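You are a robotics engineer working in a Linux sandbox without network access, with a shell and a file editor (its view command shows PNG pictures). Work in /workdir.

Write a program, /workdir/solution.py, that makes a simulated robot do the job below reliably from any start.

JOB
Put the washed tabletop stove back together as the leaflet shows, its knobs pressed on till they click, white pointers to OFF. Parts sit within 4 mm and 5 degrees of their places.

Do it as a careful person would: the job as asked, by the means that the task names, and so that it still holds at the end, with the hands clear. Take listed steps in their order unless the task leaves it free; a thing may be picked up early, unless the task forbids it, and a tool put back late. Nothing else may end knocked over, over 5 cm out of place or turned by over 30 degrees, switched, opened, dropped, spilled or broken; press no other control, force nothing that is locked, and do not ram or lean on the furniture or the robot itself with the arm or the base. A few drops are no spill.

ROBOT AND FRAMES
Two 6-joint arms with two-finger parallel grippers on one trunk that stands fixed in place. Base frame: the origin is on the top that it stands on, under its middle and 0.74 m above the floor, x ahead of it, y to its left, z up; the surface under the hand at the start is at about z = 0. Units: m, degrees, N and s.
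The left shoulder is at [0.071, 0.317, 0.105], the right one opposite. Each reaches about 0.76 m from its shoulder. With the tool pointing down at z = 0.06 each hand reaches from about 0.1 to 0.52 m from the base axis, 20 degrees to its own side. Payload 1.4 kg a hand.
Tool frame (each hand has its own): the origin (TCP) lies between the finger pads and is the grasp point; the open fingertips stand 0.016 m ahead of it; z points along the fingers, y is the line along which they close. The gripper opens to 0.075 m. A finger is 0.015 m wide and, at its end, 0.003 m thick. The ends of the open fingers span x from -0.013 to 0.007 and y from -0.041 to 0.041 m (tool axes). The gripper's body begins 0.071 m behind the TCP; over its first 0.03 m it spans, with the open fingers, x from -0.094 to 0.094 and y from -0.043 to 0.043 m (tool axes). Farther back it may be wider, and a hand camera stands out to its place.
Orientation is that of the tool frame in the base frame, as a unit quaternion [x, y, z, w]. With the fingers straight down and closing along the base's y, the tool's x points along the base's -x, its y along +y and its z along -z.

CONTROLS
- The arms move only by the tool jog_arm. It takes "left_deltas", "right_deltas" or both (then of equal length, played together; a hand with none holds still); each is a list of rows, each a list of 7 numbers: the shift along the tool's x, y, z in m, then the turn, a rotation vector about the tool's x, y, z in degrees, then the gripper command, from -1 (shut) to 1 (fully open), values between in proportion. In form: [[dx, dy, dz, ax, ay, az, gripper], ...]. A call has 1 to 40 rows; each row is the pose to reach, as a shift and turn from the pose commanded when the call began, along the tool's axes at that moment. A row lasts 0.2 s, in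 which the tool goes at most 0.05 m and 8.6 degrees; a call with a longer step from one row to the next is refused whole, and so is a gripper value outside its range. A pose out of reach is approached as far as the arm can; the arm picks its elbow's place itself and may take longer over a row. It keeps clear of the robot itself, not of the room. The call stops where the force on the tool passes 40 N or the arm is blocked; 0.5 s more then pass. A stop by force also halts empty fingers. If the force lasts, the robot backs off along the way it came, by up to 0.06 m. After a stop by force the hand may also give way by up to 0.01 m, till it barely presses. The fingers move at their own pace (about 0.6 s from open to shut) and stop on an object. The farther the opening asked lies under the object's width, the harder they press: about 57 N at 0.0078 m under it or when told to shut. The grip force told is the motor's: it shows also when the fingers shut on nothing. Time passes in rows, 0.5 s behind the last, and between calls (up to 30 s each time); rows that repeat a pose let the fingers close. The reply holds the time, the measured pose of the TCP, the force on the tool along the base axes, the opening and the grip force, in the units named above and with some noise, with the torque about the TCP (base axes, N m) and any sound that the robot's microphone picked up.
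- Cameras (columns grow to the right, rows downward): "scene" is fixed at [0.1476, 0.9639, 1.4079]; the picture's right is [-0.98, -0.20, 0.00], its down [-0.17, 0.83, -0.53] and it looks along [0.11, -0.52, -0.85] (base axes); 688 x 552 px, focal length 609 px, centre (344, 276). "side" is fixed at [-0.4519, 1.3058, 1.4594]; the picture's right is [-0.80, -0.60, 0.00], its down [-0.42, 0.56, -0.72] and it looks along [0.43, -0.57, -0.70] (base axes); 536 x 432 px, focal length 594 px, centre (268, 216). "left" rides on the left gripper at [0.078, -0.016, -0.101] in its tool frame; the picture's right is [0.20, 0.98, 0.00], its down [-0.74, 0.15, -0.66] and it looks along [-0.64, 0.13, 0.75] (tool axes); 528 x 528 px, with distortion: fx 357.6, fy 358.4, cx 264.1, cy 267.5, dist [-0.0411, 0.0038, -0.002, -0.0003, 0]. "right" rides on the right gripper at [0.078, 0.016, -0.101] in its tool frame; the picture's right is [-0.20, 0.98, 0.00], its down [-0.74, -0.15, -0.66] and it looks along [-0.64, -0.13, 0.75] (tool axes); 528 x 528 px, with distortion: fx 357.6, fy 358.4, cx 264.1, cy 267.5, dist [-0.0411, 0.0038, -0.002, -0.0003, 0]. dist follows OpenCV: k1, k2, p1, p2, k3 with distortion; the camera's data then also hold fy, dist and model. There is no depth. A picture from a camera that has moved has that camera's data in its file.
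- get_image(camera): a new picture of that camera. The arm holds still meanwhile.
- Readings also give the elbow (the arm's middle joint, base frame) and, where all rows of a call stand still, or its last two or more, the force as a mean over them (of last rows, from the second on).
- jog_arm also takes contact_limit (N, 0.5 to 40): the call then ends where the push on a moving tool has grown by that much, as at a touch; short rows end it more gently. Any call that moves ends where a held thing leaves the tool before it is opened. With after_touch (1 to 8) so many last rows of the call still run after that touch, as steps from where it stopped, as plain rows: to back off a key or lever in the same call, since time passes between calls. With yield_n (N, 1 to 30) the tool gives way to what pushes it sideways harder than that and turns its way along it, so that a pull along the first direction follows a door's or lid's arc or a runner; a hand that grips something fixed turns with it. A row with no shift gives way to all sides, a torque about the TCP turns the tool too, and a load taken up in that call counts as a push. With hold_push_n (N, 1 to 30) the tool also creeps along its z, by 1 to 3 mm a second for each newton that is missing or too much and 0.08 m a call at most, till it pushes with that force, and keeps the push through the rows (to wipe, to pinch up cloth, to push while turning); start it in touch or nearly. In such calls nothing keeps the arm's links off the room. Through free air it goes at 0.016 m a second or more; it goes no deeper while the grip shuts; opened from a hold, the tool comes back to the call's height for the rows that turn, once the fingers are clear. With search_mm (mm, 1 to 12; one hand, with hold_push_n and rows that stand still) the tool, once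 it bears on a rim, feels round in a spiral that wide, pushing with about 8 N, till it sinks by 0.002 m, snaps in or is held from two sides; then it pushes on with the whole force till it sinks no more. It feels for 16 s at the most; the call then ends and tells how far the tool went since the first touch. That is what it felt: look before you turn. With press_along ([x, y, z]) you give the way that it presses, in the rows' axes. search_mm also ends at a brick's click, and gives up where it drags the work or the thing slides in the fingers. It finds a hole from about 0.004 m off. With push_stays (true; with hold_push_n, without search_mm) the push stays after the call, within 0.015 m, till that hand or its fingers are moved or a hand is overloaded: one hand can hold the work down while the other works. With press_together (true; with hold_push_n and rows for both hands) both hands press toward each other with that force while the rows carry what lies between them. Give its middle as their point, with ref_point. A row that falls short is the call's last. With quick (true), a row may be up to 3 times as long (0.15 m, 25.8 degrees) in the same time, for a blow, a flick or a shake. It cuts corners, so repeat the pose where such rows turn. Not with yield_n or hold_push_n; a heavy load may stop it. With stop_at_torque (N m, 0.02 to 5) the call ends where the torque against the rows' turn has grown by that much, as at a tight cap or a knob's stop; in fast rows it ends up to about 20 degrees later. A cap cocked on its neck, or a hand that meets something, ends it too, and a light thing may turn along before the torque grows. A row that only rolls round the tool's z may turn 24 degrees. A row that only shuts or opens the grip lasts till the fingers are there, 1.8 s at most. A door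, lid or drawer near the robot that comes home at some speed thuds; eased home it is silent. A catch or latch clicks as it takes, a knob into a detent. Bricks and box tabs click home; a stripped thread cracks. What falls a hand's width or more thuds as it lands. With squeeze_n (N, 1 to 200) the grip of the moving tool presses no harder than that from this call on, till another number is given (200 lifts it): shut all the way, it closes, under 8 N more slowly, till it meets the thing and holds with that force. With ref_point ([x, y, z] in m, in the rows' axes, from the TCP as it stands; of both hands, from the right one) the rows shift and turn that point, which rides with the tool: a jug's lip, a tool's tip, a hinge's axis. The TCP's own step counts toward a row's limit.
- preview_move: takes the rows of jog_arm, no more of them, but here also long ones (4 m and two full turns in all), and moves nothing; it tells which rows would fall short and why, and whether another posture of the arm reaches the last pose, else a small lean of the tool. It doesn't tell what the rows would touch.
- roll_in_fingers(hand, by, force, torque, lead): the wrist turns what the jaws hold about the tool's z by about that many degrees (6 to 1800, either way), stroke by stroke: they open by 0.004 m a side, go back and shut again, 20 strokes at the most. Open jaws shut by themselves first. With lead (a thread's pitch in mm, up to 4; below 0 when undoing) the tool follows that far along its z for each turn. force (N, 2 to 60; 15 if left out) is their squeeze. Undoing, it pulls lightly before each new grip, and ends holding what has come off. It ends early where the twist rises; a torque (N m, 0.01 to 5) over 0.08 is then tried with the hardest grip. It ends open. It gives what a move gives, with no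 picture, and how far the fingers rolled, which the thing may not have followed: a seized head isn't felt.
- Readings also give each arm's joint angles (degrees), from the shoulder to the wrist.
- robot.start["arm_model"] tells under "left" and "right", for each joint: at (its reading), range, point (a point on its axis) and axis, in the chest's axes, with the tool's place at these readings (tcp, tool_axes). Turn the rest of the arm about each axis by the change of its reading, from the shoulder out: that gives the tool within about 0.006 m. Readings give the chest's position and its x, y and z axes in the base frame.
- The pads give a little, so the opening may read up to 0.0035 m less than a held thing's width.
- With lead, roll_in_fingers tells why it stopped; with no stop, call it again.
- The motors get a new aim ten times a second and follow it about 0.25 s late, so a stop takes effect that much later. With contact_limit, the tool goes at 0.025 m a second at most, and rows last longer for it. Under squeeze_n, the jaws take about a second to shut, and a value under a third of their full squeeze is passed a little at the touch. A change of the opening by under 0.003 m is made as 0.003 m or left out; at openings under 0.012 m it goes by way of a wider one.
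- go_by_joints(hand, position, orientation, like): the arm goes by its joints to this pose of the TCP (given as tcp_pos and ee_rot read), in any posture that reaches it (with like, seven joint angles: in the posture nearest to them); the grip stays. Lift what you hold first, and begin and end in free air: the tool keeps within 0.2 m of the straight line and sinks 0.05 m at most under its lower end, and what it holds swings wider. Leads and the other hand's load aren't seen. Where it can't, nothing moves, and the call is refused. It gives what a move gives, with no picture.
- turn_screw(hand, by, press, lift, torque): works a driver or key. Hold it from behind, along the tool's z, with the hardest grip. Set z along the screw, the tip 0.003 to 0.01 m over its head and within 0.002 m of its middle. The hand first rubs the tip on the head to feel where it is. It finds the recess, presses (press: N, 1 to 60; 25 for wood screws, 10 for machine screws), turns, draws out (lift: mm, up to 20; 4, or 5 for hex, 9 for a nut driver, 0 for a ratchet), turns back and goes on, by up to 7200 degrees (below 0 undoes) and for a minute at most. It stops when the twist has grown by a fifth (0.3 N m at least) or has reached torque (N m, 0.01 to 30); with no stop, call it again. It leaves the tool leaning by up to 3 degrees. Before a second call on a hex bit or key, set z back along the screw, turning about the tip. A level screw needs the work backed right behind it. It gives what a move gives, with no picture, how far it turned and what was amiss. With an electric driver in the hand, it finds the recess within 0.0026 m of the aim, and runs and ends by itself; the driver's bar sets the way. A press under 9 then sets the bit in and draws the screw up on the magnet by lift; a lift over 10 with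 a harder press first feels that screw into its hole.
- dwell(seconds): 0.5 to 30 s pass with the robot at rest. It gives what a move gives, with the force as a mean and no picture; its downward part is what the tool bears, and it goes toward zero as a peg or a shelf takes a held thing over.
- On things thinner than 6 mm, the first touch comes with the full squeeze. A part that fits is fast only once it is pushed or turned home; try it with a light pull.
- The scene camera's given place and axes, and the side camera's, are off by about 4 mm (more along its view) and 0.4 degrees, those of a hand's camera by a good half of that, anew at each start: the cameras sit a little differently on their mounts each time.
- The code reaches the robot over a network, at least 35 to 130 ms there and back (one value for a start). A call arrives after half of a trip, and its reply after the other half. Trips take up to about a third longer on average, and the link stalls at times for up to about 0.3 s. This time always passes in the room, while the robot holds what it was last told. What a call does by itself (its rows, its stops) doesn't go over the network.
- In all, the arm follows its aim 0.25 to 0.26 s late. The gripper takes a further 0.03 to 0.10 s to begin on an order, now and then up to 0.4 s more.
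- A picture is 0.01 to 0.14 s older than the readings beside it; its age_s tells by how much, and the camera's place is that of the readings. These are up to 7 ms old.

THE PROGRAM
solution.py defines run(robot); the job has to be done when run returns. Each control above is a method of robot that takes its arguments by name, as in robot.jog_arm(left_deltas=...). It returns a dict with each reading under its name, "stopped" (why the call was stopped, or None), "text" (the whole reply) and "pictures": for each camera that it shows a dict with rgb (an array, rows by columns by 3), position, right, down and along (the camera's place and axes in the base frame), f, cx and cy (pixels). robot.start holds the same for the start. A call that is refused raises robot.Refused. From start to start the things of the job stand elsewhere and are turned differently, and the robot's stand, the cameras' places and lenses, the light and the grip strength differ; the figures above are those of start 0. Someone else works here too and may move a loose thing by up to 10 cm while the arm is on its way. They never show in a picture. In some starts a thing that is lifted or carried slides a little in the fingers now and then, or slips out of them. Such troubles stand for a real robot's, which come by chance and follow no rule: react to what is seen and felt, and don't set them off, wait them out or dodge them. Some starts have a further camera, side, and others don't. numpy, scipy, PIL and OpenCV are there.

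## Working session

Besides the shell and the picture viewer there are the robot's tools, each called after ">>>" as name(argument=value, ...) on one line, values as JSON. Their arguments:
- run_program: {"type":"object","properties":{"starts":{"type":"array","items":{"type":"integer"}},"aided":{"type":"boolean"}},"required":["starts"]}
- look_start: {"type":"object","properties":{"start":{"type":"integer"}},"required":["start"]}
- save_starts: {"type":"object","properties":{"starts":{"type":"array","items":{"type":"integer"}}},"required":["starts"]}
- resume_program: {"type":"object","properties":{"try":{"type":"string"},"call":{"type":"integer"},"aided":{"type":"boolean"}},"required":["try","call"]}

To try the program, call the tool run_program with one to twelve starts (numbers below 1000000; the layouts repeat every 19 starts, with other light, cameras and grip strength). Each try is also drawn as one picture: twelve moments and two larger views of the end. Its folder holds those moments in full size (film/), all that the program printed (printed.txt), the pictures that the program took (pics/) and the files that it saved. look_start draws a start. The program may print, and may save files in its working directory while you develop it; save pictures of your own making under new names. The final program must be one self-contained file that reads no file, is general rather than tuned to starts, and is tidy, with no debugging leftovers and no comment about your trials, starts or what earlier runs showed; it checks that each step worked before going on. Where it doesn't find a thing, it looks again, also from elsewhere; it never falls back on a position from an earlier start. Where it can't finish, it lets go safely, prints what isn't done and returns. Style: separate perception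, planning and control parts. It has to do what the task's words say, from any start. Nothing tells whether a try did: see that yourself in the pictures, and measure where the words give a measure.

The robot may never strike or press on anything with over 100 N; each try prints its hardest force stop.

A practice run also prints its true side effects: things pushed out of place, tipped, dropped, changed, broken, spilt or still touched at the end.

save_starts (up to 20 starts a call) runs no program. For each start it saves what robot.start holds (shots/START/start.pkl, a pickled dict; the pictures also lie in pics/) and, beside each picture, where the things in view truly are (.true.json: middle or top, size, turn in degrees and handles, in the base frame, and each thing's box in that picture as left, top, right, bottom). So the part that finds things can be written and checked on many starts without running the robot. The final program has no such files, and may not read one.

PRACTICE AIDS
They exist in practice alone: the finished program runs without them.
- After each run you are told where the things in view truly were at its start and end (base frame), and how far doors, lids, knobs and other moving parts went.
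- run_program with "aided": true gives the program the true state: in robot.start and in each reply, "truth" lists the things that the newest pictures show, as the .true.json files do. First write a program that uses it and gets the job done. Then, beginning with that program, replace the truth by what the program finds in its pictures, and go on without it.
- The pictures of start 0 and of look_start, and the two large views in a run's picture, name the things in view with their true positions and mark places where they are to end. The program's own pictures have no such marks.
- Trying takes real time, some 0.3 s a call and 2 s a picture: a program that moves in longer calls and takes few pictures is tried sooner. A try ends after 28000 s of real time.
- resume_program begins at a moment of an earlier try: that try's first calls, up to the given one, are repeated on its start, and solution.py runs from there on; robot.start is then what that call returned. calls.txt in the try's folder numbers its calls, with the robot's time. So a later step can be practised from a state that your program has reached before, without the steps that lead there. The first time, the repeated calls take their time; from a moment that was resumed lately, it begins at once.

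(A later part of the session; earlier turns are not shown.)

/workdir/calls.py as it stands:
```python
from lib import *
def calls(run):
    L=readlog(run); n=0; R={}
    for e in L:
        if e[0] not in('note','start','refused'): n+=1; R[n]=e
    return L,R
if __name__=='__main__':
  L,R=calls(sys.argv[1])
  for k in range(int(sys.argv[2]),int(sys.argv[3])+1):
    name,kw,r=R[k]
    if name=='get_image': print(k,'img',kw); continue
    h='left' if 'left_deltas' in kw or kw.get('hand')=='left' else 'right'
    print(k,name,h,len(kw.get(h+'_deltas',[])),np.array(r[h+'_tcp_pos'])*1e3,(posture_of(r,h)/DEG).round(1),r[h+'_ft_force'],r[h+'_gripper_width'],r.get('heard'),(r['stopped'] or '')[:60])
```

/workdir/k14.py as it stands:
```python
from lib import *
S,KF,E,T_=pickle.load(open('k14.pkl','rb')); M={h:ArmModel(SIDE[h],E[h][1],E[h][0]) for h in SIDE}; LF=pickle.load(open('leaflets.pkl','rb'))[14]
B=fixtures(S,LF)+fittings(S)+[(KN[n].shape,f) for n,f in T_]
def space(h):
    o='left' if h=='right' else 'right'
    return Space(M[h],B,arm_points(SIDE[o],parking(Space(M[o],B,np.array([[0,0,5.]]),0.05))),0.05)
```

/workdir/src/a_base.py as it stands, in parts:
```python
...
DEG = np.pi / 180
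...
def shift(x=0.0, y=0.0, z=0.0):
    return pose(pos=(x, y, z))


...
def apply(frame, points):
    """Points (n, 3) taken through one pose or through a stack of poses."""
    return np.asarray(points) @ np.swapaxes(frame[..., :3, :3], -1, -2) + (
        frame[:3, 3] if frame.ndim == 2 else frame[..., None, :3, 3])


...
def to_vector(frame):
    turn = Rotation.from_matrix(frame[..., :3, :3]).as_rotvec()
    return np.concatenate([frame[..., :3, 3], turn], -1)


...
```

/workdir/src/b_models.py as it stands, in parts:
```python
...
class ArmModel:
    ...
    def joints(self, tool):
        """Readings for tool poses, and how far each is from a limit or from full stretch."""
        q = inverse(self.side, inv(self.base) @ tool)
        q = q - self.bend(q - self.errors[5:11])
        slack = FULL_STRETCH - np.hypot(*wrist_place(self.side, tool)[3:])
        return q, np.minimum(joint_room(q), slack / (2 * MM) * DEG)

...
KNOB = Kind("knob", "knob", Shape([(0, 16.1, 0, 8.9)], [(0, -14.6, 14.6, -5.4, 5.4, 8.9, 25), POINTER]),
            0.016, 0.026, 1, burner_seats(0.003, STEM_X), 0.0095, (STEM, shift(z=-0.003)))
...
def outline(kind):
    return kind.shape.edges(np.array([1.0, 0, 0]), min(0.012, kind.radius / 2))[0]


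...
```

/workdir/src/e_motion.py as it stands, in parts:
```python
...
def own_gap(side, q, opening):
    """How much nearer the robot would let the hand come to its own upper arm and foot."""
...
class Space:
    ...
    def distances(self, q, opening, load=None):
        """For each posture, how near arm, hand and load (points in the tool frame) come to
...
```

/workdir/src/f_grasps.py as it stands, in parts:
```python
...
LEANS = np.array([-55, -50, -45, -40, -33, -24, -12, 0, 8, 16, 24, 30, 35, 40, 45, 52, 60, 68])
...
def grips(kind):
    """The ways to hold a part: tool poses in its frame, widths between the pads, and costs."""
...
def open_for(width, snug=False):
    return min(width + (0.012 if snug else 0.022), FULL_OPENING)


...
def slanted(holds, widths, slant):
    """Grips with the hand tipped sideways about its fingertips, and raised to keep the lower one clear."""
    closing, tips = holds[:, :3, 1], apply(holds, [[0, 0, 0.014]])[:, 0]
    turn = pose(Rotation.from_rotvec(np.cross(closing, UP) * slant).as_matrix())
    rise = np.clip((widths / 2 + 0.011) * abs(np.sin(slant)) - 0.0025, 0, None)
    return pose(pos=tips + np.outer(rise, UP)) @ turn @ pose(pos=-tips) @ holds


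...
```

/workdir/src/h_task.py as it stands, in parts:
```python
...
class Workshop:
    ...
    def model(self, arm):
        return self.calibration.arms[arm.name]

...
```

```bash
cd /workdir; export OMP_NUM_THREADS=1; ls runs/025_start242 runs/025_start242/pics | head -40; sed -n 1,110p src/b_models.py
```

```text
runs/025_start242:
calls.txt
dev.txt
film
film.png
log.pk
pics
printed.txt
solution.py

runs/025_start242/pics:
000_left.json
000_left.png
000_right.json
000_right.png
000_scene.json
000_scene.png
000_side.json
000_side.png
008_left.json
008_left.png
010_left.json
010_left.png
014_left.json
014_left.png
016_left.json
016_left.png
019_left.json
019_left.png
021_left.json
021_left.png
024_left.json
024_left.png
026_left.json
026_left.png
031_right.json
031_right.png
033_right.json
033_right.png
036_right.json


# ======================================================================
# Models: the arms, the stove and its parts
# ======================================================================
JOINT_LOW = np.array([-148, -88, 18, -88, -88, -118]) * DEG
JOINT_HIGH = np.array([148, 118, 175, 88, 88, 118]) * DEG
SHOULDER_OFFSET, UPPER_ARM, WRIST_LINK = 0.02, 0.264, 0.0742
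FULL_STRETCH = 0.519    # from shoulder to wrist
FOREARM = np.array([-0.0604, 0.0, 0.2449])
HAND = np.array([0.044, 0.0, 0.1665])
FULL_OPENING = 0.075
# A finger from its tip backwards: tool z, x of its back edge, thickness.
FINGER = np.array([[16, -5, 2], [8, -11, 3.5], [0, -17, 5], [-10, -28, 6.5], [-20, -40, 11],
                   [-30, -57, 15], [-40, -80, 19], [-55, -98, 24], [-71, -98, 24]]) * MM
FINGER_FRONT = 6 * MM
FINGERTIPS = np.array([[5.7, 39.6, 16], [5.7, -39.6, 16]]) * MM


def arm_base(side):
    return np.array([0.06, 0.3 * side, 0.105])


def chain(side, q):
    """Tool pose, and a point on and the direction of each joint axis."""
    q = np.moveaxis(np.asarray(q, float), -1, 0)
    turret = rot_z(q[0])
    upper = turret @ rot_y(q[1])
    fore = upper @ rot_y(q[2])
    wrist = fore @ rot_y(q[3])
    hand = wrist @ rot_x(q[4]) @ rot_z(q[5])
    shoulder = arm_base(side) + turret[..., 0] * SHOULDER_OFFSET
    elbow = shoulder + upper[..., 2] * UPPER_ARM
    pitch = elbow + fore @ FOREARM
    swivel = pitch + wrist[..., 2] * WRIST_LINK
    points = [0 * shoulder + arm_base(side), shoulder, elbow, pitch, swivel, swivel]
    axes = [turret[..., 2]] + [turret[..., 1]] * 3 + [wrist[..., 0], hand[..., 2]]
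    return pose(hand, swivel + hand @ HAND), np.stack(points, -2), np.stack(axes, -2)


def forward(side, q):
    return chain(side, q)[0]


def wrist_place(side, tool):
    """The turret's angle, and in its plane: the hand's rotation, its pitch, and the wrist out and up."""
    swivel = tool[..., :3, 3] - tool[..., :3, :3] @ HAND - arm_base(side)
    turret = np.arctan2(swivel[..., 1], swivel[..., 0])
    rest = rot_z(-turret) @ tool[..., :3, :3]
    pitch = np.arctan2(rest[..., 0, 2], rest[..., 2, 2]) % (2 * np.pi)
    out = norm(swivel[..., :2]) - SHOULDER_OFFSET - WRIST_LINK * np.sin(pitch)
    return turret, rest, pitch, out, swivel[..., 2] - WRIST_LINK * np.cos(pitch)


def inverse(side, tool):
    """Joint angles for tool poses; NaN where a pose is out of reach."""
    turret, rest, pitch, out, up = wrist_place(side, tool)
    fore = norm(FOREARM)
    cosine = (out ** 2 + up ** 2 - UPPER_ARM ** 2 - fore ** 2) / (2 * UPPER_ARM * fore)
    bend = np.arccos(np.where(abs(cosine) <= 1, cosine, np.nan))
    shoulder = np.arctan2(out, up) - np.arctan2(fore * np.sin(bend), UPPER_ARM + fore * cosine)
    elbow = bend + np.arctan2(-FOREARM[0], FOREARM[2])
    return np.stack([turret, shoulder, elbow, pitch - shoulder - elbow,
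                     np.arcsin(np.clip(-rest[..., 1, 2], -1, 1)),
                     np.arctan2(rest[..., 1, 0], rest[..., 1, 1])], -1)


def joint_room(q):
    """How far a posture is from a joint limit or from having its wrist over the base; negative beyond."""
    upper, fore, wrist = np.moveaxis(np.cumsum(q[..., 1:4], -1), -1, 0)
    out = (SHOULDER_OFFSET + UPPER_ARM * np.sin(upper) + FOREARM[0] * np.cos(fore)
           + FOREARM[2] * np.sin(fore) + WRIST_LINK * np.sin(wrist))
    room = np.minimum(q - JOINT_LOW, JOINT_HIGH - q).min(-1)
    return np.nan_to_num(np.minimum(room, (out - 0.06) / 0.3), nan=-1.0)


def sag(side, q, centre):
    """How far the joints give under the guard's weight, when its centre is at a point of the tool frame."""
    tool, points, axes = chain(side, q)
    levers = (np.cross(apply(tool, [centre]) - points, -UP) * axes).sum(-1)
    return levers * np.array([2, 2, 2, 16, 16, 16]) * DEG


def gravity_torque(side, q):
    tool, points, axes = chain(side, q)
    masses = [(1, 1.3, (points[..., 1, :] + points[..., 2, :]) / 2),
              (2, 1.0, (points[..., 2, :] + points[..., 3, :]) / 2),
              (3, 0.4, points[..., 4, :]),
              (5, 0.7, points[..., 4, :] + tool[..., :3, :3] @ [0.01, 0, 0.06])]
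    return sum((np.cross(centre[..., None, :] - points, -9.81 * mass * UP) * axes).sum(-1)
               * (np.arange(6) <= link) for link, mass, centre in masses)


class ArmModel:
    """Where hand and camera really are for given joint readings.

    Its errors: base shift and tilt (5), joint zeros (6), joint flex per N m (6), camera mount (6).
    """
    USUAL = np.r_[0.012, 0, -0.002, 0, -0.8 * DEG, np.array([0, 0, -0.4, 2.5, 0.8, 1]) * DEG,
                  np.array([0, 0.06, 0.19, 0.53, 1.8, 3.8]) * DEG, np.zeros(6)]
    SPREAD = np.r_[0.012, 0.005, 0.005, 0.3 * DEG, 0.7 * DEG,
                   np.array([0.8, 0.6, 0.8, 2.5, 2, 2.5]) * DEG,
                   np.array([0.01, 0.04, 0.08, 0.3, 0.8, 1.5]) * DEG, 0.002, 0.002, 0.0035, [0.2 * DEG] * 3]

    def __init__(self, side, mount, errors=USUAL):
        self.side, self.nominal_mount, self.errors = side, mount, np.array(errors)
        foot = shift(*arm_base(side))
        self.base = foot @ from_vector(np.r_[errors[:5], 0]) @ inv(foot)
        self.mount = mount @ from_vector(errors[17:])
```

View /workdir/runs/025_start242/pics/000_scene.png

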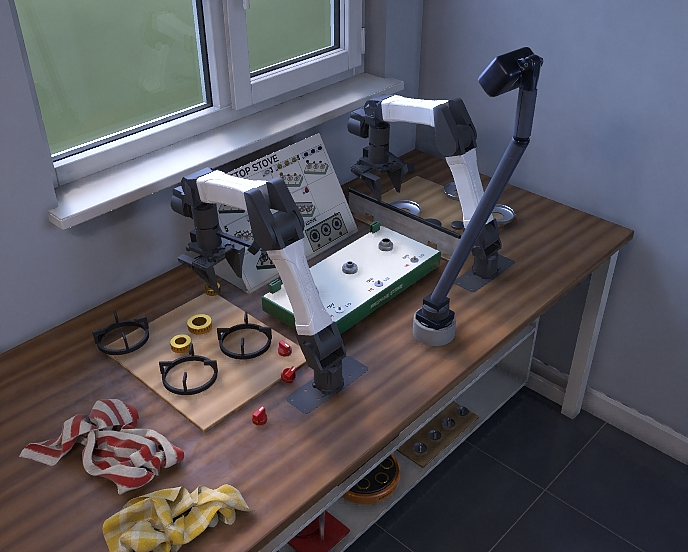

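```bash
cd /workdir; export OMP_NUM_THREADS=1; sed -n 110,263p src/b_models.py; ls runs/025_start242/pics | grep left | tr '\n' ' '
```

```text
    def bend(self, q):
        return self.errors[5:11] + self.errors[11:17] * gravity_torque(self.side, q)

    def tool(self, q):
        return self.base @ forward(self.side, q + self.bend(q))

    def joints(self, tool):
        """Readings for tool poses, and how far each is from a limit or from full stretch."""
        q = inverse(self.side, inv(self.base) @ tool)
        q = q - self.bend(q - self.errors[5:11])
        slack = FULL_STRETCH - np.hypot(*wrist_place(self.side, tool)[3:])
        return q, np.minimum(joint_room(q), slack / (2 * MM) * DEG)

    def camera(self, q, read_camera):
        mount = inv(forward(self.side, q)) @ read_camera
        return self.tool(q) @ mount @ inv(self.nominal_mount) @ self.mount


def finger_points(opening, sign, across=2):
    """Points on the inner and outer face of one finger."""
    return np.array([[x, sign * (opening / 2 + y), z] for z, back, thickness in FINGER
                     for x in np.linspace(back, FINGER_FRONT, across) for y in (0, thickness)])


# The stove's frame: middle of its top plate, x to the back, z up.
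PLATE_HEIGHT, PLATE_DEPTH, PLATE_WIDTH = 0.056, 0.2012, 0.452
BURNER_PITCH, BURNER_X, STEM_X, CLIP_X = 0.1456, 0.018, -0.0783, 0.0936
BURNERS = {"large": 1, "small": 0, "medium": -1}
POSTS = {size: Shape([(0, 18.5, 0, 12), (bore, bore + 1.75, 12, 22)])
         for size, bore in (("large", 13.95), ("small", 6.35), ("medium", 9.7))}
STEM = Shape([(0, 11, 0, 2.9), (0, 2.9, 2.9, 10.6)])
CLIP = Shape(boxes=[(0, -5.8, -2.1, -14.3, 11.5, 0, 24.8), (0, 2.1, 5.8, -14.3, 11.5, 0, 24.8),
                    (0, -5.8, 5.8, 11.5, 15.4, 0, 24.8)])
CASING = Shape(boxes=[(0, -105, 105, -230, 230, -56, 0)])
FITTINGS = ([(POSTS[size], shift(BURNER_X, k * BURNER_PITCH)) for size, k in BURNERS.items()]
            + [(STEM, shift(STEM_X, k * BURNER_PITCH)) for k in BURNERS.values()]
            + [(CLIP, shift(CLIP_X, 0.19)), (CLIP, pose(rot_z(np.pi), (CLIP_X, -0.19, 0)))])
CLIP_VIEW = np.array([CLIP_X - 0.01, 0.18, 0.05])    # a camera aimed here sees the left clip and the guard's end


def oval(centre, width, height):
    angle = np.linspace(0, 2 * np.pi, 25)
    return np.c_[centre + width * np.cos(angle), height * np.sin(angle)]


# The words round each stem: their place beside it, and their strokes in mm as one reads them.
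WORDS = {
    "HI": ((0.0, 0.0312), [[(-5.45, -4.85), (-5.45, 4.85)], [(0.97, -4.85), (0.97, 4.85)],
                           [(-5.45, 0), (0.97, 0)], [(5.45, -4.85), (5.45, 4.85)]]),
    "LO": ((0.0, -0.0311), [[(-7.3, -4.85), (-7.3, 4), (-1.45, 4)], oval(3.7, 3.7, 4.1)]),
    "OFF": ((0.0279, 0.0002), [oval(-7.3, 3.3, 3.6), [(-0.97, 4.35), (-0.97, -3.5), (4.2, -3.5)],
                               [(-0.97, 0.2), (3.9, 0.2)], [(6.4, 0.2), (11.35, 0.2)],
                               [(6.4, 4.35), (6.4, -3.5), (11.65, -3.5)]]),
}
LETTERING = [(word, np.array([STEM_X + x, k * BURNER_PITCH + y, 0.0]))
             for k in (-1, 0, 1) for word, ((x, y), _) in WORDS.items()]

# The leaflet leans back on a stand behind the stove. Its frame is at the middle of its lower edge, z up its face.
LEAFLET = Shape(boxes=[(0, -2, 170, -212, 212, -20, 304)])
LEAFLET_FACE = Shape(boxes=[(0, 0, 1, -210, 210, 0, 302)])
LEAFLET_LEAN = pose(rot_y(30 * DEG))
NEAREST_LEAFLET = pose(rot_y(20 * DEG), (0.135, 0, -PLATE_HEIGHT))      # from the stove, as long as it isn't found
# The camera pole stands between the arms' feet.
TRUNK = [(Shape([(0, 55, 0, 900)]), np.eye(4))] + [
    (Shape([(0, 40, -105, 0)], [(0, -37, 37, -100, 100, -105, -88)]), shift(*arm_base(side))) for side in (1, -1)]
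FOOT = Shape(boxes=[(0, -15, 15, -85, 85, -105, -58)])     # the core of an arm's foot, from the arm's base
# The arms keep to the table round the stove: beyond it are walls and the window sill.
BOUNDS = Shape(boxes=[(0, -900, 900, -1000, -745, -100, 900), (0, -900, 900, 850, 1000, -100, 900),
                      (0, 425, 900, -900, 900, -100, 900), (0, 375, 900, -900, 900, 160, 900)])
BOARD_HEIGHT = 0.01
TABLE_LEVEL = 0.007     # loose parts lie about this high: on a board, beside it or over its edge


def fixtures(stove, leaflet):
    """Shapes and poses of the large things that stay where they are."""
    return [(CASING, stove), (LEAFLET, stove @ leaflet), (BOUNDS, shift(*stove[:3, 3]))] + TRUNK


def fittings(stove):
    return [(shape, stove @ place) for shape, place in FITTINGS]


@dataclasses.dataclass(eq=False)
class Kind:
    """A sort of part. Its frame has the origin in the middle of its underside, z up."""
    name: str
    family: str
    shape: Shape
    radius: float
    height: float
    turns: int      # it looks the same so many times in a full turn; 0 for round parts
    seats: list     # its places in the stove's frame
    lead: float     # how far above its seat it first meets what guides it
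    guide: tuple = None     # the shape that it goes onto, and that shape's pose from the seat

    @property
    def is_wide(self):
        """Whether it goes round a burner, and is too large for the free parts of the plate."""
        return self.family in ("bowl", "support")

    @property
    def face(self):
        """Points on the top of its first tube."""
        r_in, r_out, _, top = self.shape.tubes[0]
        radius = (r_in + r_out) / 2 if r_in else 0.75 * r_out
        return rot_z(np.arange(16) * np.pi / 8) @ [radius, 0, top]


def burner_seats(z, x=BURNER_X, sizes=BURNERS):
    return [shift(x, BURNERS[size] * BURNER_PITCH, z) for size in sizes]


BOWL = Kind("drip bowl", "bowl", Shape([(21.4, 50, 0, 3), (50, 52, 3, 14)]),
            0.052, 0.014, 0, burner_seats(0), 0.012)
RINGS = [Kind(size + " flame ring", "ring", Shape([(bore, radius, 0, 17)]),
              radius * MM, 0.017, 0, burner_seats(0.012, sizes=[size]), 0.010, (POSTS[size], shift(z=-0.012)))
         for size, bore, radius in (("large", 17.5, 28.6), ("small", 10, 19.15), ("medium", 13.45, 23.6))]
COVERS = [Kind(size + " flame cover", "cover", Shape([(0, radius, 6, 13.1), (0, spigot, 0, 6)]),
               radius * MM, 0.014, 0, burner_seats(0.023, sizes=[size]), 0.006, (ring.shape, shift(z=-0.011)))
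          for ring, size, spigot, radius in zip(RINGS, BURNERS, (16, 8.3, 12), (30, 20.5, 25))]
SUPPORT = Kind("pot support", "support",
               Shape([(53.5, 59.9, 0, 11.6)], [(yaw, *box) for yaw in (45, 135, 225, 315) for box in (
                   (55, 62, -2.6, 2.6, 11.6, 34.2), (34.5, 62, -2.6, 2.6, 34.2, 44.5))]),
               0.063, 0.045, 4, burner_seats(0), 0.014)
GUARD_BOXES = [(0, -1, 1, -200, 200, 0, 67), (0, -4, 4, -200, 200, 67, 75)]
GUARD = Kind("wind guard", "guard", Shape(boxes=GUARD_BOXES), 0.2, 0.075, 2, [shift(CLIP_X)], 0.025)
TRIM = Shape(boxes=GUARD_BOXES[1:])
POINTER = (0, 1.9, 13.8, -1.7, 1.7, 25, 25.5)
KNOB = Kind("knob", "knob", Shape([(0, 16.1, 0, 8.9)], [(0, -14.6, 14.6, -5.4, 5.4, 8.9, 25), POINTER]),
            0.016, 0.026, 1, burner_seats(0.003, STEM_X), 0.0095, (STEM, shift(z=-0.003)))
HOME = 0.003    # a part that stops higher than this over its seat has caught on something
STEPS = [[BOWL], RINGS, COVERS, [SUPPORT], [GUARD], [KNOB]]
KINDS = [kind for step in STEPS for kind in step]


@functools.lru_cache(None)
def outline(kind):
    return kind.shape.edges(np.array([1.0, 0, 0]), min(0.012, kind.radius / 2))[0]


@dataclasses.dataclass(eq=False)
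class Thing:
    """A part that has been seen."""
    kind: Kind
    frame: np.ndarray
    score: float = 0.0
    range: float = 0.0      # from how far it was seen
    seat: int = None        # which of its kind's seats it has been put on
    doubtful: bool = False  # it may no longer be where it was seen

    @property
    def middle(self):
        return apply(self.frame, UP * self.kind.height / 2)
000_left.json 000_left.png 008_left.json 008_left.png 010_left.json 010_left.png 014_left.json 014_left.png 016_left.json 016_left.png 019_left.json 019_left.png 021_left.json 021_left.png 024_left.json 024_left.png 026_left.json 026_left.png 073_left.json 073_left.png 076_left.json 076_left.png 078_left.json 078_left.png 081_left.json 081_left.png 083_left.json 083_left.png 086_left.json 086_left.png 088_left.json 088_left.png 091_left.json 091_left.png 094_left.json 094_left.png 096_left.json 096_left.png 106_left.json 106_left.png 110_left.json 110_left.png 128_left.json 128_left.png 142_left.json 142_left.png 155_left.json 155_left.png 174_left.json 174_left.png 220_left.json 220_left.png 222_left.json 222_left.png 231_left.json 231_left.png 234_left.json 234_left.png 251_left.json 251_left.png 254_left.json 254_left.png 258_left.json 258_left.png 267_left.json 267_left.png 271_left.json 271_left.png 274_left.json 274_left.png 284_left.json 284_left.png 286_left.json 286_left.png 290_left.json 290_left.png 299_left.json 299_left.png 301_left.json 301_left.png 305_left.json 305_left.png 314_left.json 314_left.png 318_left.json 318_left.png 329_left.json 329_left.png 332_left.json 332_left.png 340_left.json 340_left.png 343_left.json 343_left.png 352_left.json 352_left.png 354_left.json 354_left.png 356_left.json 356_left.png 367_left.json 367_left.png 369_left.json 369_left.png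 384_left.json 384_left.png 391_left.json 391_left.png 
```

```bash
cd /workdir; export OMP_NUM_THREADS=1; cat > k14b.py <<'E'
from k14 import *
from calls import calls
np.set_printoptions(precision=1,suppress=True,linewidth=170)
L,R=calls('025_start242')
for k in (219,221,222,287): print(k,R[k][2]['text'].split('right_elbow')[-1][:100] if 0 else [l for l in R[k][2]['text'].split('\n') if 'reach' in l], R[k][2]['stopped'])
print(to_vector(KF)*([1e3]*3+[1/DEG]*3))
sp=dataclasses.replace(space('left'),leeway=0.012)
holds,widths,own=grips(KNOB); rows=[]
floor=max(apply(KF,outline(KNOB))[:,2].min(),KF[2,3]-0.002)
for slant in (-2.4,-1.7,-1,-.5,0,.5,1,1.7,2.4):
    tools=KF@slanted(holds,widths,slant*18*DEG)
    q,room=sp.model.joints(tools); qh,roomh=sp.model.joints(shift(z=0.03)@tools)
    for i in np.nonzero((room>-3*DEG)&np.isfinite(own))[0]:
        op=open_for(widths[i],True)
        g=own_gap(1,np.array([q[i],qh[i]]),op); gap,low=dataclasses.replace(sp,leeway=1).distances(q[i],op)
        if g[0]>-0.008 and low[0]>floor-0.002: rows.append((g[0]*1e3,g[1]*1e3,slant,widths[i]*1e3,LEANS[i%len(LEANS)],room[i]/DEG,roomh[i]/DEG,gap[0]*1e3,(low[0]-floor)*1e3,*(q[i]/DEG)))
rows=np.array(rows); rows=rows[np.argsort(-rows[:,:2].min(1))]
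print('own ownH slant width lean room roomH gap low q'); print(rows[:45])
E
python3 k14b.py; cat probe.py | head -50
```

```text
219 [] None
221 [] None
222 ["left hand out of reach, approached as far as the arm can: row 4 (row 4: the arm would meet the robot's body; short by 0.004 m and 0.0 degrees)"] None
287 [] None
[135.5 349.7  10.4  19.1 -22.8 -77.1]
own ownH slant width lean room roomH gap low q
[[  3.9   2.6  -0.5  29.2 -55.   16.7   8.7  -2.9   7.5  26.4   1.  137.8  71.3   0.9  30.4]
 [  2.7   1.9  -0.5  32.  -55.   19.9  11.7  -8.7   0.3  17.6   0.4 139.9  68.1  -2.8  28.5]
 [  3.7   1.8  -1.7  32.  -55.   11.9   4.2   2.5  -0.8  40.3   9.9 134.6  76.1  11.   55.2]
 [  3.5   0.8  -0.5  29.2 -50.   17.8   9.8   2.2   7.   28.3  -4.2 139.5  70.2   2.   32. ]
 [  4.6   0.6  -1.7  32.  -50.   12.6   4.8  10.   -1.2  43.7   6.7 135.8  75.4  12.6  57.1]
 [  2.8   0.3  -2.4  32.  -50.    6.2  -1.1  12.1  -0.9  61.4  19.1 132.5  81.8  20.8  72.8]
 [  4.3  -0.1  -1.   29.2 -55.   14.4   6.5  -6.8   8.2  29.3   2.3 136.8  73.6   3.8  40.4]
 [ -0.5   0.2  -2.4  32.  -45.    6.7  -0.8   9.   -1.   65.3  17.3 133.6  81.3  22.3  74.5]
 [  3.1  -0.6  -0.5  32.  -50.   21.   12.7  -2.9  -0.   19.4  -5.  141.6  67.   -1.7  30.3]
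 [  2.8  -0.8  -2.4  32.  -55.    5.6  -1.6   8.2  -1.9  57.7  20.9 131.5  82.4  19.3  71.2]
 [  3.9  -0.8  -1.   32.  -55.   17.6   9.5  -8.5   0.9  20.6   1.5 138.8  70.4   0.2  38.4]
 [  3.9  -1.   -1.7  32.  -45.   13.2   5.2  16.4  -1.1  47.3   3.5 137.   74.8  14.4  59.4]
 [  0.4  -1.5  -2.4  32.  -45.    8.3   0.6  12.3   0.6  50.7  10.  134.4  79.7  16.7  73.1]
 [ -0.2  -1.6  -2.4  32.  -50.    8.    0.4   6.1   0.5  46.7  12.  133.5  80.   14.9  70.8]
 [  2.6  -1.8  -1.   29.2 -50.   15.3   7.3   1.2   7.8  32.   -2.2 138.2  72.7   5.3  42.3]
 [ -0.4  -1.9  -1.7  32.  -55.   13.9   5.9  -7.2   1.8  24.3   4.3 137.   74.1   3.9  52. ]
 [  0.6  -1.9  -0.5  29.2 -45.   18.7  10.6   7.7   7.   30.6  -9.4 141.1  69.3   3.3  33.8]
 [  0.9  -2.3  -2.4  32.  -40.    8.4   0.6  18.2   0.9  54.9   8.3 135.2  79.6  18.4  75.6]
 [ -1.   -2.4  -2.4  32.  -55.    7.6   0.1  -7.2   0.9  42.9  14.  132.8  80.4  13.2  68.7]
 [  0.4  -2.7  -1.7  32.  -40.   13.5   5.5  17.6  -0.8  51.3   0.5 138.2  74.5  16.2  61.9]
 [ -0.1  -2.9  -1.7  29.2 -55.   10.7   2.9  -1.9   9.5  32.8   5.3 135.1  77.3   7.2  54. ]
 [  0.4  -2.9  -1.7  29.2 -50.   11.3   3.5   2.9   9.   36.3   2.  136.1  76.7   8.9  56.3]
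 [ -2.5  -2.9  -2.4  32.  -40.   10.2   2.2  -2.    3.   39.4   1.4 136.7  77.8  12.1  73.5]
 [ -2.9  -1.7  -2.4  32.  -45.   10.2   2.3  -9.3   2.6  35.1   3.4 136.2  77.8  10.2  70.5]
 [  0.5  -2.9  -1.   32.  -50.   18.5  10.3  -4.    0.5  23.2  -3.2 140.2  69.5   1.7  40.6]
 [  0.5  -2.9  -1.7  32.  -50.   14.5   6.5  -9.4   1.5  27.7   0.6 138.   73.5   5.6  54.5]
 [ -3.2  -3.3  -2.4  32.  -33.   11.5   3.5  17.    6.3  29.1  -7.3 139.5  76.5   8.3  75.4]
 [ -3.4  -1.   -2.4  32.  -50.   10.1   2.3  -6.4   2.6  31.    5.7 135.6  77.9   8.3  67.6]
 [ -1.4  -3.7  -1.   29.2 -45.   16.    8.    6.6   7.8  35.   -6.7 139.6  72.    6.9  44.6]
 [  1.1  -3.8  -2.4  32.  -33.    8.2   0.4  19.5   0.9  60.8   6.3 136.2  79.8  21.   79.4]
 [ -3.9  -1.4  -2.4  32.  -40.    7.   -0.6   6.   -0.8  69.3  15.7 134.7  81.   23.8  76.4]
 [ -4.   -2.2   2.4  32.  -55.   14.6   6.4   2.3   3.1   0.2   2.  140.5  73.4 -22.6 -31.3]
 [ -1.2  -4.   -2.4  32.  -33.    9.8   1.9   4.    3.5  45.6  -0.9 137.3  78.2  15.1  78.1]
 [ -4.1  -1.1  -2.4  32.  -55.    9.8   2.   -4.6   2.9  27.1   8.1 135.   78.2   6.5  65. ]
 [ -0.8  -4.1  -0.5  32.  -45.   20.7  13.5   3.1   0.   21.5 -10.5 143.3  66.2  -0.4  32.3]
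 [ -1.2  -4.2  -1.7  29.2 -45.   11.7   3.8   7.8   9.   40.   -1.3 137.1  76.3  10.7  58.9]
 [ -2.1  -4.3  -1.7  32.  -45.   14.9   6.8  -6.5   1.6  31.4  -2.9 139.   73.1   7.5  57.2]
 [ -4.3   1.5   2.4  32.  -33.   16.3   8.1  13.    6.4   3.5 -15.1 144.2  71.7 -21.6 -33.7]
 [ -3.   -4.3  -2.4  32.  -24.   10.6   2.6  17.6   6.4  37.9  -9.8 139.7  77.4  12.7  82.8]
 [ -4.3  -2.9  -2.4  32.  -40.   12.    3.9  16.5   5.4  22.6  -4.4 139.2  76.    5.1  70.2]
 [ -4.3  -3.    2.4  29.2 -33.   13.4   5.2  14.4  13.3  -6.8 -17.6 145.2  74.6 -25.2 -36.8]
 [ -4.6  -2.4  -2.4  32.  -45.   12.1   4.   11.5   5.   18.2  -1.9 138.9  75.9   3.1  66.6]
 [ -4.9  -4.7   2.4  32.  -40.   15.7   7.2   5.4   3.2 -10.8 -10.4 145.6  72.3 -26.5 -36.5]
 [ -4.5  -5.   -0.5  29.2 -40.   19.3  11.2  14.4   7.4  33.2 -14.7 142.7  68.7   4.8  36. ]
 [ -5.   -1.9   2.4  29.2 -40.   13.7   5.5  20.8  12.9  -0.9 -11.8 143.1  74.3 -23.  -33.3]]


def run(robot):
    import pickle
    out = []; dice = np.random.default_rng(1)
    for name, count in (("left", 700), ("right", 150)):
      arm = Arm(robot, name); arm.rezero(); side = arm.side
      q0 = np.array([30 * side, -5, 110, 75, 0, 0]) * DEG
      arm.travel(np.linspace(arm.q, q0, 20))
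      base = arm_base(side) * [1, 1, 0]
      for opening in (0.033, 0.075, 0.01):
        arm.grip(opening); done = 0
        while done < count * (0.6 if opening == 0.033 else 0.2):
            az = dice.uniform(-90, 110) * side; z = dice.choice([dice.uniform(0.005, 0.06), dice.uniform(0.005, 0.2)])
            d = np.array([np.cos(az * DEG), np.sin(az * DEG), 0])
            side_way = np.cross(UP, d)
            rot = Rotation.from_rotvec(side_way * dice.uniform(-10, 45) * DEG + d * dice.normal(0, 15) * DEG).as_matrix() @ tool_rotation(az * DEG, 0) @ rot_z(dice.uniform(-110, 110) * DEG)
            poses = np.array([pose(rot, base + r * d + z * UP) for r in np.linspace(0.19, 0.045, 34)])
            q = inverse(side, poses); good = np.minimum.accumulate(np.nan_to_num(np.minimum(q - JOINT_LOW, JOINT_HIGH - q).min(1), nan=-1)) > DEG
            if good.sum() < 20 or abs(np.diff(q[good], axis=0)).max() > 0.3:
                continue
            poses = np.vstack([forward(side, np.linspace(q0, q[0], 7)[1:-1]), poses[good]])
            steps = to_vector(inv(arm.aim) @ poses) * ([1] * 3 + [1 / DEG] * 3)
            rows = np.c_[steps, np.full(len(steps), 2 * opening / FULL_OPENING - 1)]
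            try:
                text = robot.preview_move(**{name + "_deltas": rows.tolist()})["text"]
            except robot.Refused as e:
                text = "REFUSED " + str(e)
            out.append((name, opening, poses, text)); done += 1
    pickle.dump(out, open("probe.pkl", "wb"))
    print(len(out))
```

```bash
cd /workdir; export OMP_NUM_THREADS=1; cat > k14c.py <<'E'
from calls import *
np.set_printoptions(precision=1,suppress=True,linewidth=170)
for run in ('025_start242','025_start223','025_start204'):
    L,R=calls(run); print(run)
    reh=[e[2] for e in L if e[0]=='note' and e[1]=='rehearse']
    runs=[e[2] for e in L if e[0]=='note' and e[1]=='run' and e[2]['tag']=='pick']
    for r in runs:
        h=[x for x in reh if x['n']<r['n']][-1]
        if r['arm']!='left': continue
        w=R[r['n']][2]['left_gripper_width']
        g=own_gap(1,np.array([h['path'][0],h['path'][-1],r['last'],r['q']]),w)*1e3
        if g.min()>10: continue
        txt=R[r['n']][2]['text']
        print(r['n'],'own hover,target,cmd,reached',g,'target',h['path'][-1]/DEG,'miss',(r['q']-h['path'][-1])/DEG,'cmd-',(r['last']-h['path'][-1])/DEG,R[r['n']][2]['left_ft_force'],'OOR' if 'out of reach' in txt else '')
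E
python3 k14c.py
```

```text
025_start242
78 own hover,target,cmd,reached [15.3  8.1  7.7  8.8] target [ -4.7 -29.9 144.8  64.6 -16.4 -82.5] miss [ 0.   0.1 -0.1 -0.1 -0.  -0.1] cmd- [ 0.3  0.1  0.6 -0.6  0.6  0.1] [0.5, -0.6, 0.9] 
221 own hover,target,cmd,reached [ 0.6  2.9  1.6 -0.4] target [ 31.5  -8.6 140.7  68.9   3.6  35. ] miss [ 0.1 -0.6 -1.1  2.6 -1.6  1. ] cmd- [ 0.   0.3  0.5 -0.4 -0.7  0.1] [2.5, 3.6, 5.7] 
235 own hover,target,cmd,reached [ 0.7  2.9  1.8 -0.5] target [ 31.8  -8.8 140.8  68.8   3.8  35.1] miss [ 0.  -0.8 -1.3  3.  -1.6  1.1] cmd- [ 0.   0.2  0.5 -0.5 -0.6  0.1] [2.1, 1.7, 4.7] OOR
249 own hover,target,cmd,reached [0.9 3.1 3.  0.5] target [ 31.9  -8.6 140.7  68.9   3.9  35.2] miss [ 0.1 -0.7 -1.2  2.5 -1.4  1.2] cmd- [ 0.1  0.6  0.2 -0.4 -0.4 -0. ] [2.8, 1.6, 4.6] OOR
263 own hover,target,cmd,reached [0.9 3.1 1.9 0.6] target [ 31.6  -8.6 140.7  68.9   3.7  35. ] miss [ 0.2 -0.2 -1.1  2.3 -1.3  1.3] cmd- [ 0.2  0.5  0.5 -0.4 -0.4  0.2] [2.5, 4.3, 5.7] 
287 own hover,target,cmd,reached [3.6 7.3 6.5 8.1] target [ 31.6  -4.2 139.3  69.6   3.4  34.3] miss [-0.1  0.2 -0.8  0.9 -0.7  0.6] cmd- [ 0.1  0.7  0.4 -0.4 -0.4  0.5] [3.0, 1.6, 4.5] 
025_start223
78 own hover,target,cmd,reached [14.8  7.8  7.5  7.4] target [ -4.9 -30.2 144.9  64.7 -16.4 -82.9] miss [ 0.2 -0.1 -0.1  0.2  0.2  0.2] cmd- [ 0.2  0.4  0.4 -0.3  0.7  0. ] [0.5, 1.7, 1.8] 
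236 own hover,target,cmd,reached [ 0.5  2.8  1.1 -0.5] target [ 30.7  -8.7 140.9  68.8   3.1  34.5] miss [-0.2 -1.2 -1.9  3.8 -1.3  0.3] cmd- [ 0.1 -0.1  0.6 -0.5 -0.6  0.1] [3.2, 2.4, 5.8] OOR
250 own hover,target,cmd,reached [ 0.3  2.5  0.9 -0.6] target [ 32.2  -9.1 141.   68.8   4.   35.1] miss [ 0.2 -0.1 -1.5  3.1 -1.4  1.2] cmd- [ 0.2  0.3  0.5 -0.3 -0.4  0.3] [1.8, 2.5, 5.7] OOR
264 own hover,target,cmd,reached [ 0.1  2.3  1.1 -0.4] target [ 31.9  -9.2 141.1  68.7   3.9  35.1] miss [ 0.3 -0.4 -1.6  3.2 -1.3  1.2] cmd- [ 0.3  0.3  0.7 -0.6 -0.3  0.3] [2.2, 4.0, 6.6] OOR
278 own hover,target,cmd,reached [ 0.2  2.5  1.1 -0.7] target [ 31.3  -8.8 140.9  68.8   3.5  34.9] miss [-0.1 -0.5 -1.9  3.8 -1.3  0.4] cmd- [ 0.1  0.4  0.5 -0.3 -0.5  0.1] [3.4, 2.7, 5.6] OOR
308 own hover,target,cmd,reached [3.6 5.9 6.7 5.8] target [ 30.9  -4.2 139.3  69.6   3.   33.4] miss [ 0.1 -0.2 -1.   2.  -0.8  0.8] cmd- [ 0.1  0.2  0.5 -0.5 -0.5  0.3] [3.4, 2.5, 5.0] 
324 own hover,target,cmd,reached [ 0.3  2.4  0.3 -1. ] target [ 32.4  -9.  141.   68.7   4.1  35.6] miss [ 0.2 -0.5 -1.2  2.9 -1.2  1.3] cmd- [-0.2  0.1  0.8 -0.5 -0.3 -0.1] [2.0, 3.0, 5.0] OOR
338 own hover,target,cmd,reached [ 0.2  2.4  0.6 -1.8] target [ 32.8  -9.2 141.1  68.7   4.3  35.4] miss [-0.1 -1.2 -2.   4.2 -1.4  0.4] cmd- [-0.2  0.2  0.7 -0.5 -0.7 -0.3] [4.1, 2.9, 5.5] OOR
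352 own hover,target,cmd,reached [3.3 6.5 7.1 6.3] target [ 29.5  -3.8 139.2  69.7   2.4  33.2] miss [-0.2 -0.3 -0.8  1.5 -1.2  0.3] cmd- [ 0.1  0.5  0.3 -0.4 -0.6  0.2] [3.7, 2.3, 5.9] 
390 own hover,target,cmd,reached [1.  3.6 1.7 0.2] target [ 32.   -8.  140.6  69.    3.9  35. ] miss [ 0.1 -0.7 -1.5  3.2 -1.3  0.8] cmd- [ 0.1 -0.1  0.7 -0.5 -0.4  0.2] [2.7, 2.8, 5.4] OOR
420 own hover,target,cmd,reached [3.4 5.8 6.  6. ] target [ 30.9  -4.  139.3  69.6   3.1  33.4] miss [-0.2 -0.3 -1.2  2.3 -1.1  0.1] cmd- [-0.1  0.5  0.4 -0.4 -0.6 -0.1] [2.1, 1.7, 4.2] OOR
440 own hover,target,cmd,reached [3.7 5.8 6.8 6.3] target [ 30.   -3.3 139.1  69.7   2.6  33. ] miss [ 0.5  0.2 -0.6  1.4 -0.9  1.1] cmd- [ 0.3  0.5  0.4 -0.3 -0.6  0.4] [2.5, 0.7, 3.4] 
025_start204
82 own hover,target,cmd,reached [15.   8.3  7.5  8.9] target [ -4.7 -30.  144.9  64.5 -16.4 -82.5] miss [ 0.1  0.3  0.1 -0.4  0.2  0.3] cmd- [ 0.2  0.2  0.6 -0.4  0.6  0.2] [1.0, 0.0, 2.0] 
118 own hover,target,cmd,reached [26.6 10.3  7.6 11.3] target [113.7 -20.5 142.5  55.8  -1.6 -71.1] miss [-0.1  0.5 -0.3 -0.1 -0.1  0.3] cmd- [ 0.1  0.2  0.6 -0.5  0.3  0.3] [0.2, 1.0, 1.5] 
151 own hover,target,cmd,reached [0.4 2.8 1.5 0.2] target [ 32.6  -8.8 140.7  69.    4.1  35.4] miss [ 0.2  0.4 -0.8  1.9 -1.4  1.5] cmd- [ 0.2  0.3  0.5 -0.4 -0.4  0.3] [1.8, 2.3, 6.1] 
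164 own hover,target,cmd,reached [0.1 2.5 1.7 0.3] target [ 32.9  -9.2 140.9  68.9   4.3  35.4] miss [-0.2 -0.6 -2.   3.6 -1.1  0.3] cmd- [ 0.2  0.4  0.4 -0.5 -0.4  0.3] [3.7, 2.4, 6.3] OOR
180 own hover,target,cmd,reached [-0.   2.5  1.5 -0.6] target [ 31.7  -9.  140.9  68.9   3.7  34.9] miss [ 0.  -0.4 -1.3  2.8 -1.5  1.3] cmd- [ 0.   0.3  0.4 -0.4 -0.5 -0. ] [3.5, 2.0, 4.9] 
193 own hover,target,cmd,reached [3.  6.7 5.4 3.1] target [ 31.5  -4.6 139.4  69.6   3.4  34. ] miss [-0.3 -0.8 -0.9  2.5 -1.3  0.2] cmd- [-0.  -0.1  0.6 -0.5 -0.5 -0.1] [4.2, 2.6, 5.6] 
207 own hover,target,cmd,reached [3.3 5.7 6.5 5.2] target [ 31.2  -4.4 139.3  69.6   3.2  33.4] miss [-0.2 -1.1 -1.4  2.7 -0.9  0. ] cmd- [ 0.2  0.2  0.4 -0.5 -0.6  0.2] [3.7, 0.9, 4.5] OOR
231 own hover,target,cmd,reached [3.1 7.4 5.7 5.6] target [ 31.5  -4.2 139.3  69.6   3.4  34.3] miss [ 0.4  0.1 -0.3  0.7 -1.2  0.9] cmd- [ 0.2  0.3  0.8 -0.8 -0.4  0.2] [1.5, 2.2, 4.3] 
```

```bash
cd /workdir; cut -c1-130 runs/025_start193/dev.txt | head -60; echo; cut -c1-130 runs/025_start205/dev.txt | head -60
```

```text
 37    leaflet [182.4 -21.5 -53.    1.8  30.   -6.8]
 70  lacking ['medium flame cover'] 15
 75    under 0.75 [ 0.2 -0.3 -0.3 -0.2  0.5  0. ]
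 75  > medium flame ring 0 right final cost 4.2 lean 30 
 79    reach [ 3.6 -0.   3.1]
 81    width 0.0468
 83    hold 0.88 [ 0.  -1.5 -0.  -0.3  0.5  0. ]
 85    hold 0.94 [ 0.7  0.8  0.   0.2 -0.   0. ]
 85    seat [-1.1 -0.3 -0.6] [-1.3 -0.3 -0.6]
 94    down [ 1.1  0.4 -0.1  0.5 -0.3  0. ]
 94    down [ 1.1  0.4 -0.1  0.5 -0.3  0. ]
 98    rests 0.92 [-0.6  0.9  0.2 -0.1  0.3 -0. ]
103    under 0.89 [ 0.5  0.3 -0.5 -0.6 -0.   0. ]
103  > small flame ring 0 left stop cost 4.5 lean 8 
111    reach [ 0.6 -0.5 -0.5]
113    width 0.038
115    hold 0.91 [0.2 0.4 0.7 0.3 0.5 0. ]
117    hold 0.91 [-0.4 -0.2  0.   0.   0.  -0. ]
130    rests 0.91 [ 0.1  1.5  0.8 -0.   0.9  0. ]
133    under 0.88 [ 0.4  1.6  0.3 -0.8 -0.1  0. ]
133  > small flame ring 0 right final cost 1.2 lean 0 
137    reach [ 0.  -0.8 -0.2]
139    width 0.0379
141    hold 0.85 [ 0.5  0.1  0.4 -0.3  0.2  0. ]
143    hold 0.88 [ 0.7  0.2  0.2  1.6 -0.6  0. ]
143    seat [-0.5 -1.  -0.3] [-0.4 -1.2 -0.3]
152    down [ 0.3  0.  10.   0.4 -0.2  0.2]
153   STOP 153 stopped in row 6 (right hand): it sank and bears again, or is held from two sides; the commanded pose is now the me
153    feel stopped in row 6 (right hand): it sank and bears again, or is held from two sides; the commanded pose is now the measu
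154    down [-1.  -1.1  1.8 -1.5  0.2 -0. ]
158    rests 0.88 [-0.1 -1.   1.2  1.3 -0.4 -0. ]
163    under 0.81 [ 1.5  1.1 -0.9 -0.2  0.  -0. ]
163  > large flame ring 0 left final cost 5.1 lean 29 
171    reach [-0.1 -0.7 -0.2]
173    width 0.0571
175    hold 0.91 [ 1.1 -1.2  0.5  0.1 -0.1 -0. ]
175 Setback: the large flame ring can't be set down as it is held
176 Setback: the large flame ring can't be set down as it is held
179    hold 0.88 [ 0.3 -0.   0.2 -0.1 -0.1 -0. ]
196    under 0.84 [ 1.8  1.6 -0.8 -0.2  0.  -0. ]
196  > large flame ring 0 left final cost 6.9 lean 28 
206    reach [-2.2  0.  -1.9]
208    width 0.0572
210    hold 0.91 [ 0.7 -1.1  0.6 -0.8  0.9 -0. ]
212    hold 0.92 [ 0.3  0.   0.   0.  -0.2  0. ]
212    seat [-1.6 -1.3 -1. ] [-2.2 -1.6 -1.1]
221    down [-0.  -1.   0.5 -0.2 -0.5 -0. ]
221    down [-0.  -1.   0.5 -0.2 -0.5 -0. ]
224    rests 0.93 [ 0.4  1.5  0.5  0.2  0.1 -0. ]
224    inspect
227    rests 0.88 [-0.4 -0.1  0.9  0.6  1.4 -0. ]
229    rests 0.86 [-0.6 -0.4  0.4 -0.9  0.5  0.2]
231    rests 0.88 [-0.7 -1.2  0.6 -1.1 -0.1  0.3]
232 Not put on: drip bowl, drip bowl, drip bowl, large flame cover, small flame cover, medium flame cover, pot support, pot suppor
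232 cpu 80 clock 577.3

 37    leaflet [169.4  -6.  -53.    1.5  30.   -5.6]
 66  lacking [] 16
 70    under -0.04 [ 0.6  3.3  2.5  0.5 -0.3 -0. ]
 70 Setback: the medium flame ring isn't under the hand
 76    under 0.89 [ 0.8 -2.3 -1.   0.5 -0.4  0. ]
 76  > medium flame ring 0 left final cost 0.8 lean 16 
 82    reach [1.3 0.3 0.7]
 84    width 0.0452
 86    hold 0.92 [ 0.7  0.3 -0.2 -0.4  0.1  0. ]
 88    hold 0.92 [ 0.6  0.1 -0.5  0.1  0.2  0. ]
 88    seat [-1.   0.1 -0.6] [-1.2  0.2 -0.6]
 97    down [ 0.2 -0.4  1.1  0.3 -0.2  0.1]
 97    down [ 0.2 -0.4  1.1  0.3 -0.2  0.1]
101    rests 0.92 [-1.3  0.1  0.7  0.2  0.9  0.1]
105    under 0.92 [ 1.9 -0.4  0.6 -0.2 -0.3  0. ]
105  > small flame ring 0 left final cost 0.7 lean 0 
109    reach [-0.   0.2 -0.9]
111    width 0.0369
113    hold 0.91 [ 0.3 -0.   0.6 -0.7 -0.2  0. ]
114   STOP 114 stopped in row 7 (left hand): the held thing left the tool; the commanded pose is now the measured one
114 Setback: the left arm was held up: stopped in row 7 (left hand): the held thing left the tool; the commanded pose is now the m
124    under 0.91 [ 0.7 -2.1 -1.  -0.6 -0.1 -0. ]
124  > small flame ring 0 left final cost 0.4 lean 8 
128    reach [ 0.6  1.5 -1.7]
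130    width 0.038
132    hold 0.91 [-1.4  2.1 -0.2  0.6  0.1  0. ]
134    hold 0.93 [-0.1 -0.1  0.3  0.  -0.3 -0. ]
134    seat [-0.3 -0.6 -0.1] [-0.5 -0.6 -0.1]
143    down [-0.3  1.5  0.7  0.5  0.   0.2]
143    down [-0.3  1.5  0.7  0.5  0.   0.2]
147    rests 0.91 [ 0.6  2.2  0.4  0.9 -0.3 -0. ]
151    under 0.9 [ 1.6 -0.1  0.7 -0.2 -0.4 -0.1]
151  > large flame ring 0 left stop cost 4.6 lean 18 
155    reach [-1.3 -0.2 -0.3]
157    width 0.0571
159    hold 0.94 [-0.3  0.2  0.4  0.2  0.1  0. ]
162    hold 0.89 [ 0.5 -0.  -0.  -0.1 -0.1  0. ]
174    rests 0.91 [ 1.4  0.2  3.8  0.2  0.2 -0. ]
176    rests 0.92 [ 1.1 -0.1  1.3  0.1  0.2 -0. ]
180    under 0.92 [ 0.6 -0.8 -0.4 -0.1 -0.2 -0. ]
180  > large flame ring 0 left final cost 0.0 lean 0 
184    reach [-0.1  0.6 -0.4]
186    width 0.056
188    hold 0.9 [-0.  -0.2 -0.3 -0.4  0.7  0. ]
190    hold 0.92 [ 0.2 -0.1  0.1  0.1  0.   0. ]
190    seat [ 0.2 -1.1 -0.9] [-0.1 -1.7 -0.8]
197    down [ 0.  -0.3  1.8  0.1  0.1  0.1]
197    down [ 0.  -0.3  1.8  0.1  0.1  0.1]
200    rests 0.92 [-1.7  0.4  2.3 -0.7  0.9  0. ]
200    inspect
203    rests 0.92 [-1.1 -1.   1.3  0.7 -0.6  0. ]
203    rests 0.91 [-0.5 -0.3  0.6 -1.1 -0.5 -0.3]
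206    rests 0.92 [-0.5 -0.2  1.6  0.2  1.1 -0.2]
207 Not put on: drip bowl, drip bowl, drip bowl, large flame cover, small flame cover, medium flame cover, pot support, pot suppor
207 cpu 68 clock 501.7
```

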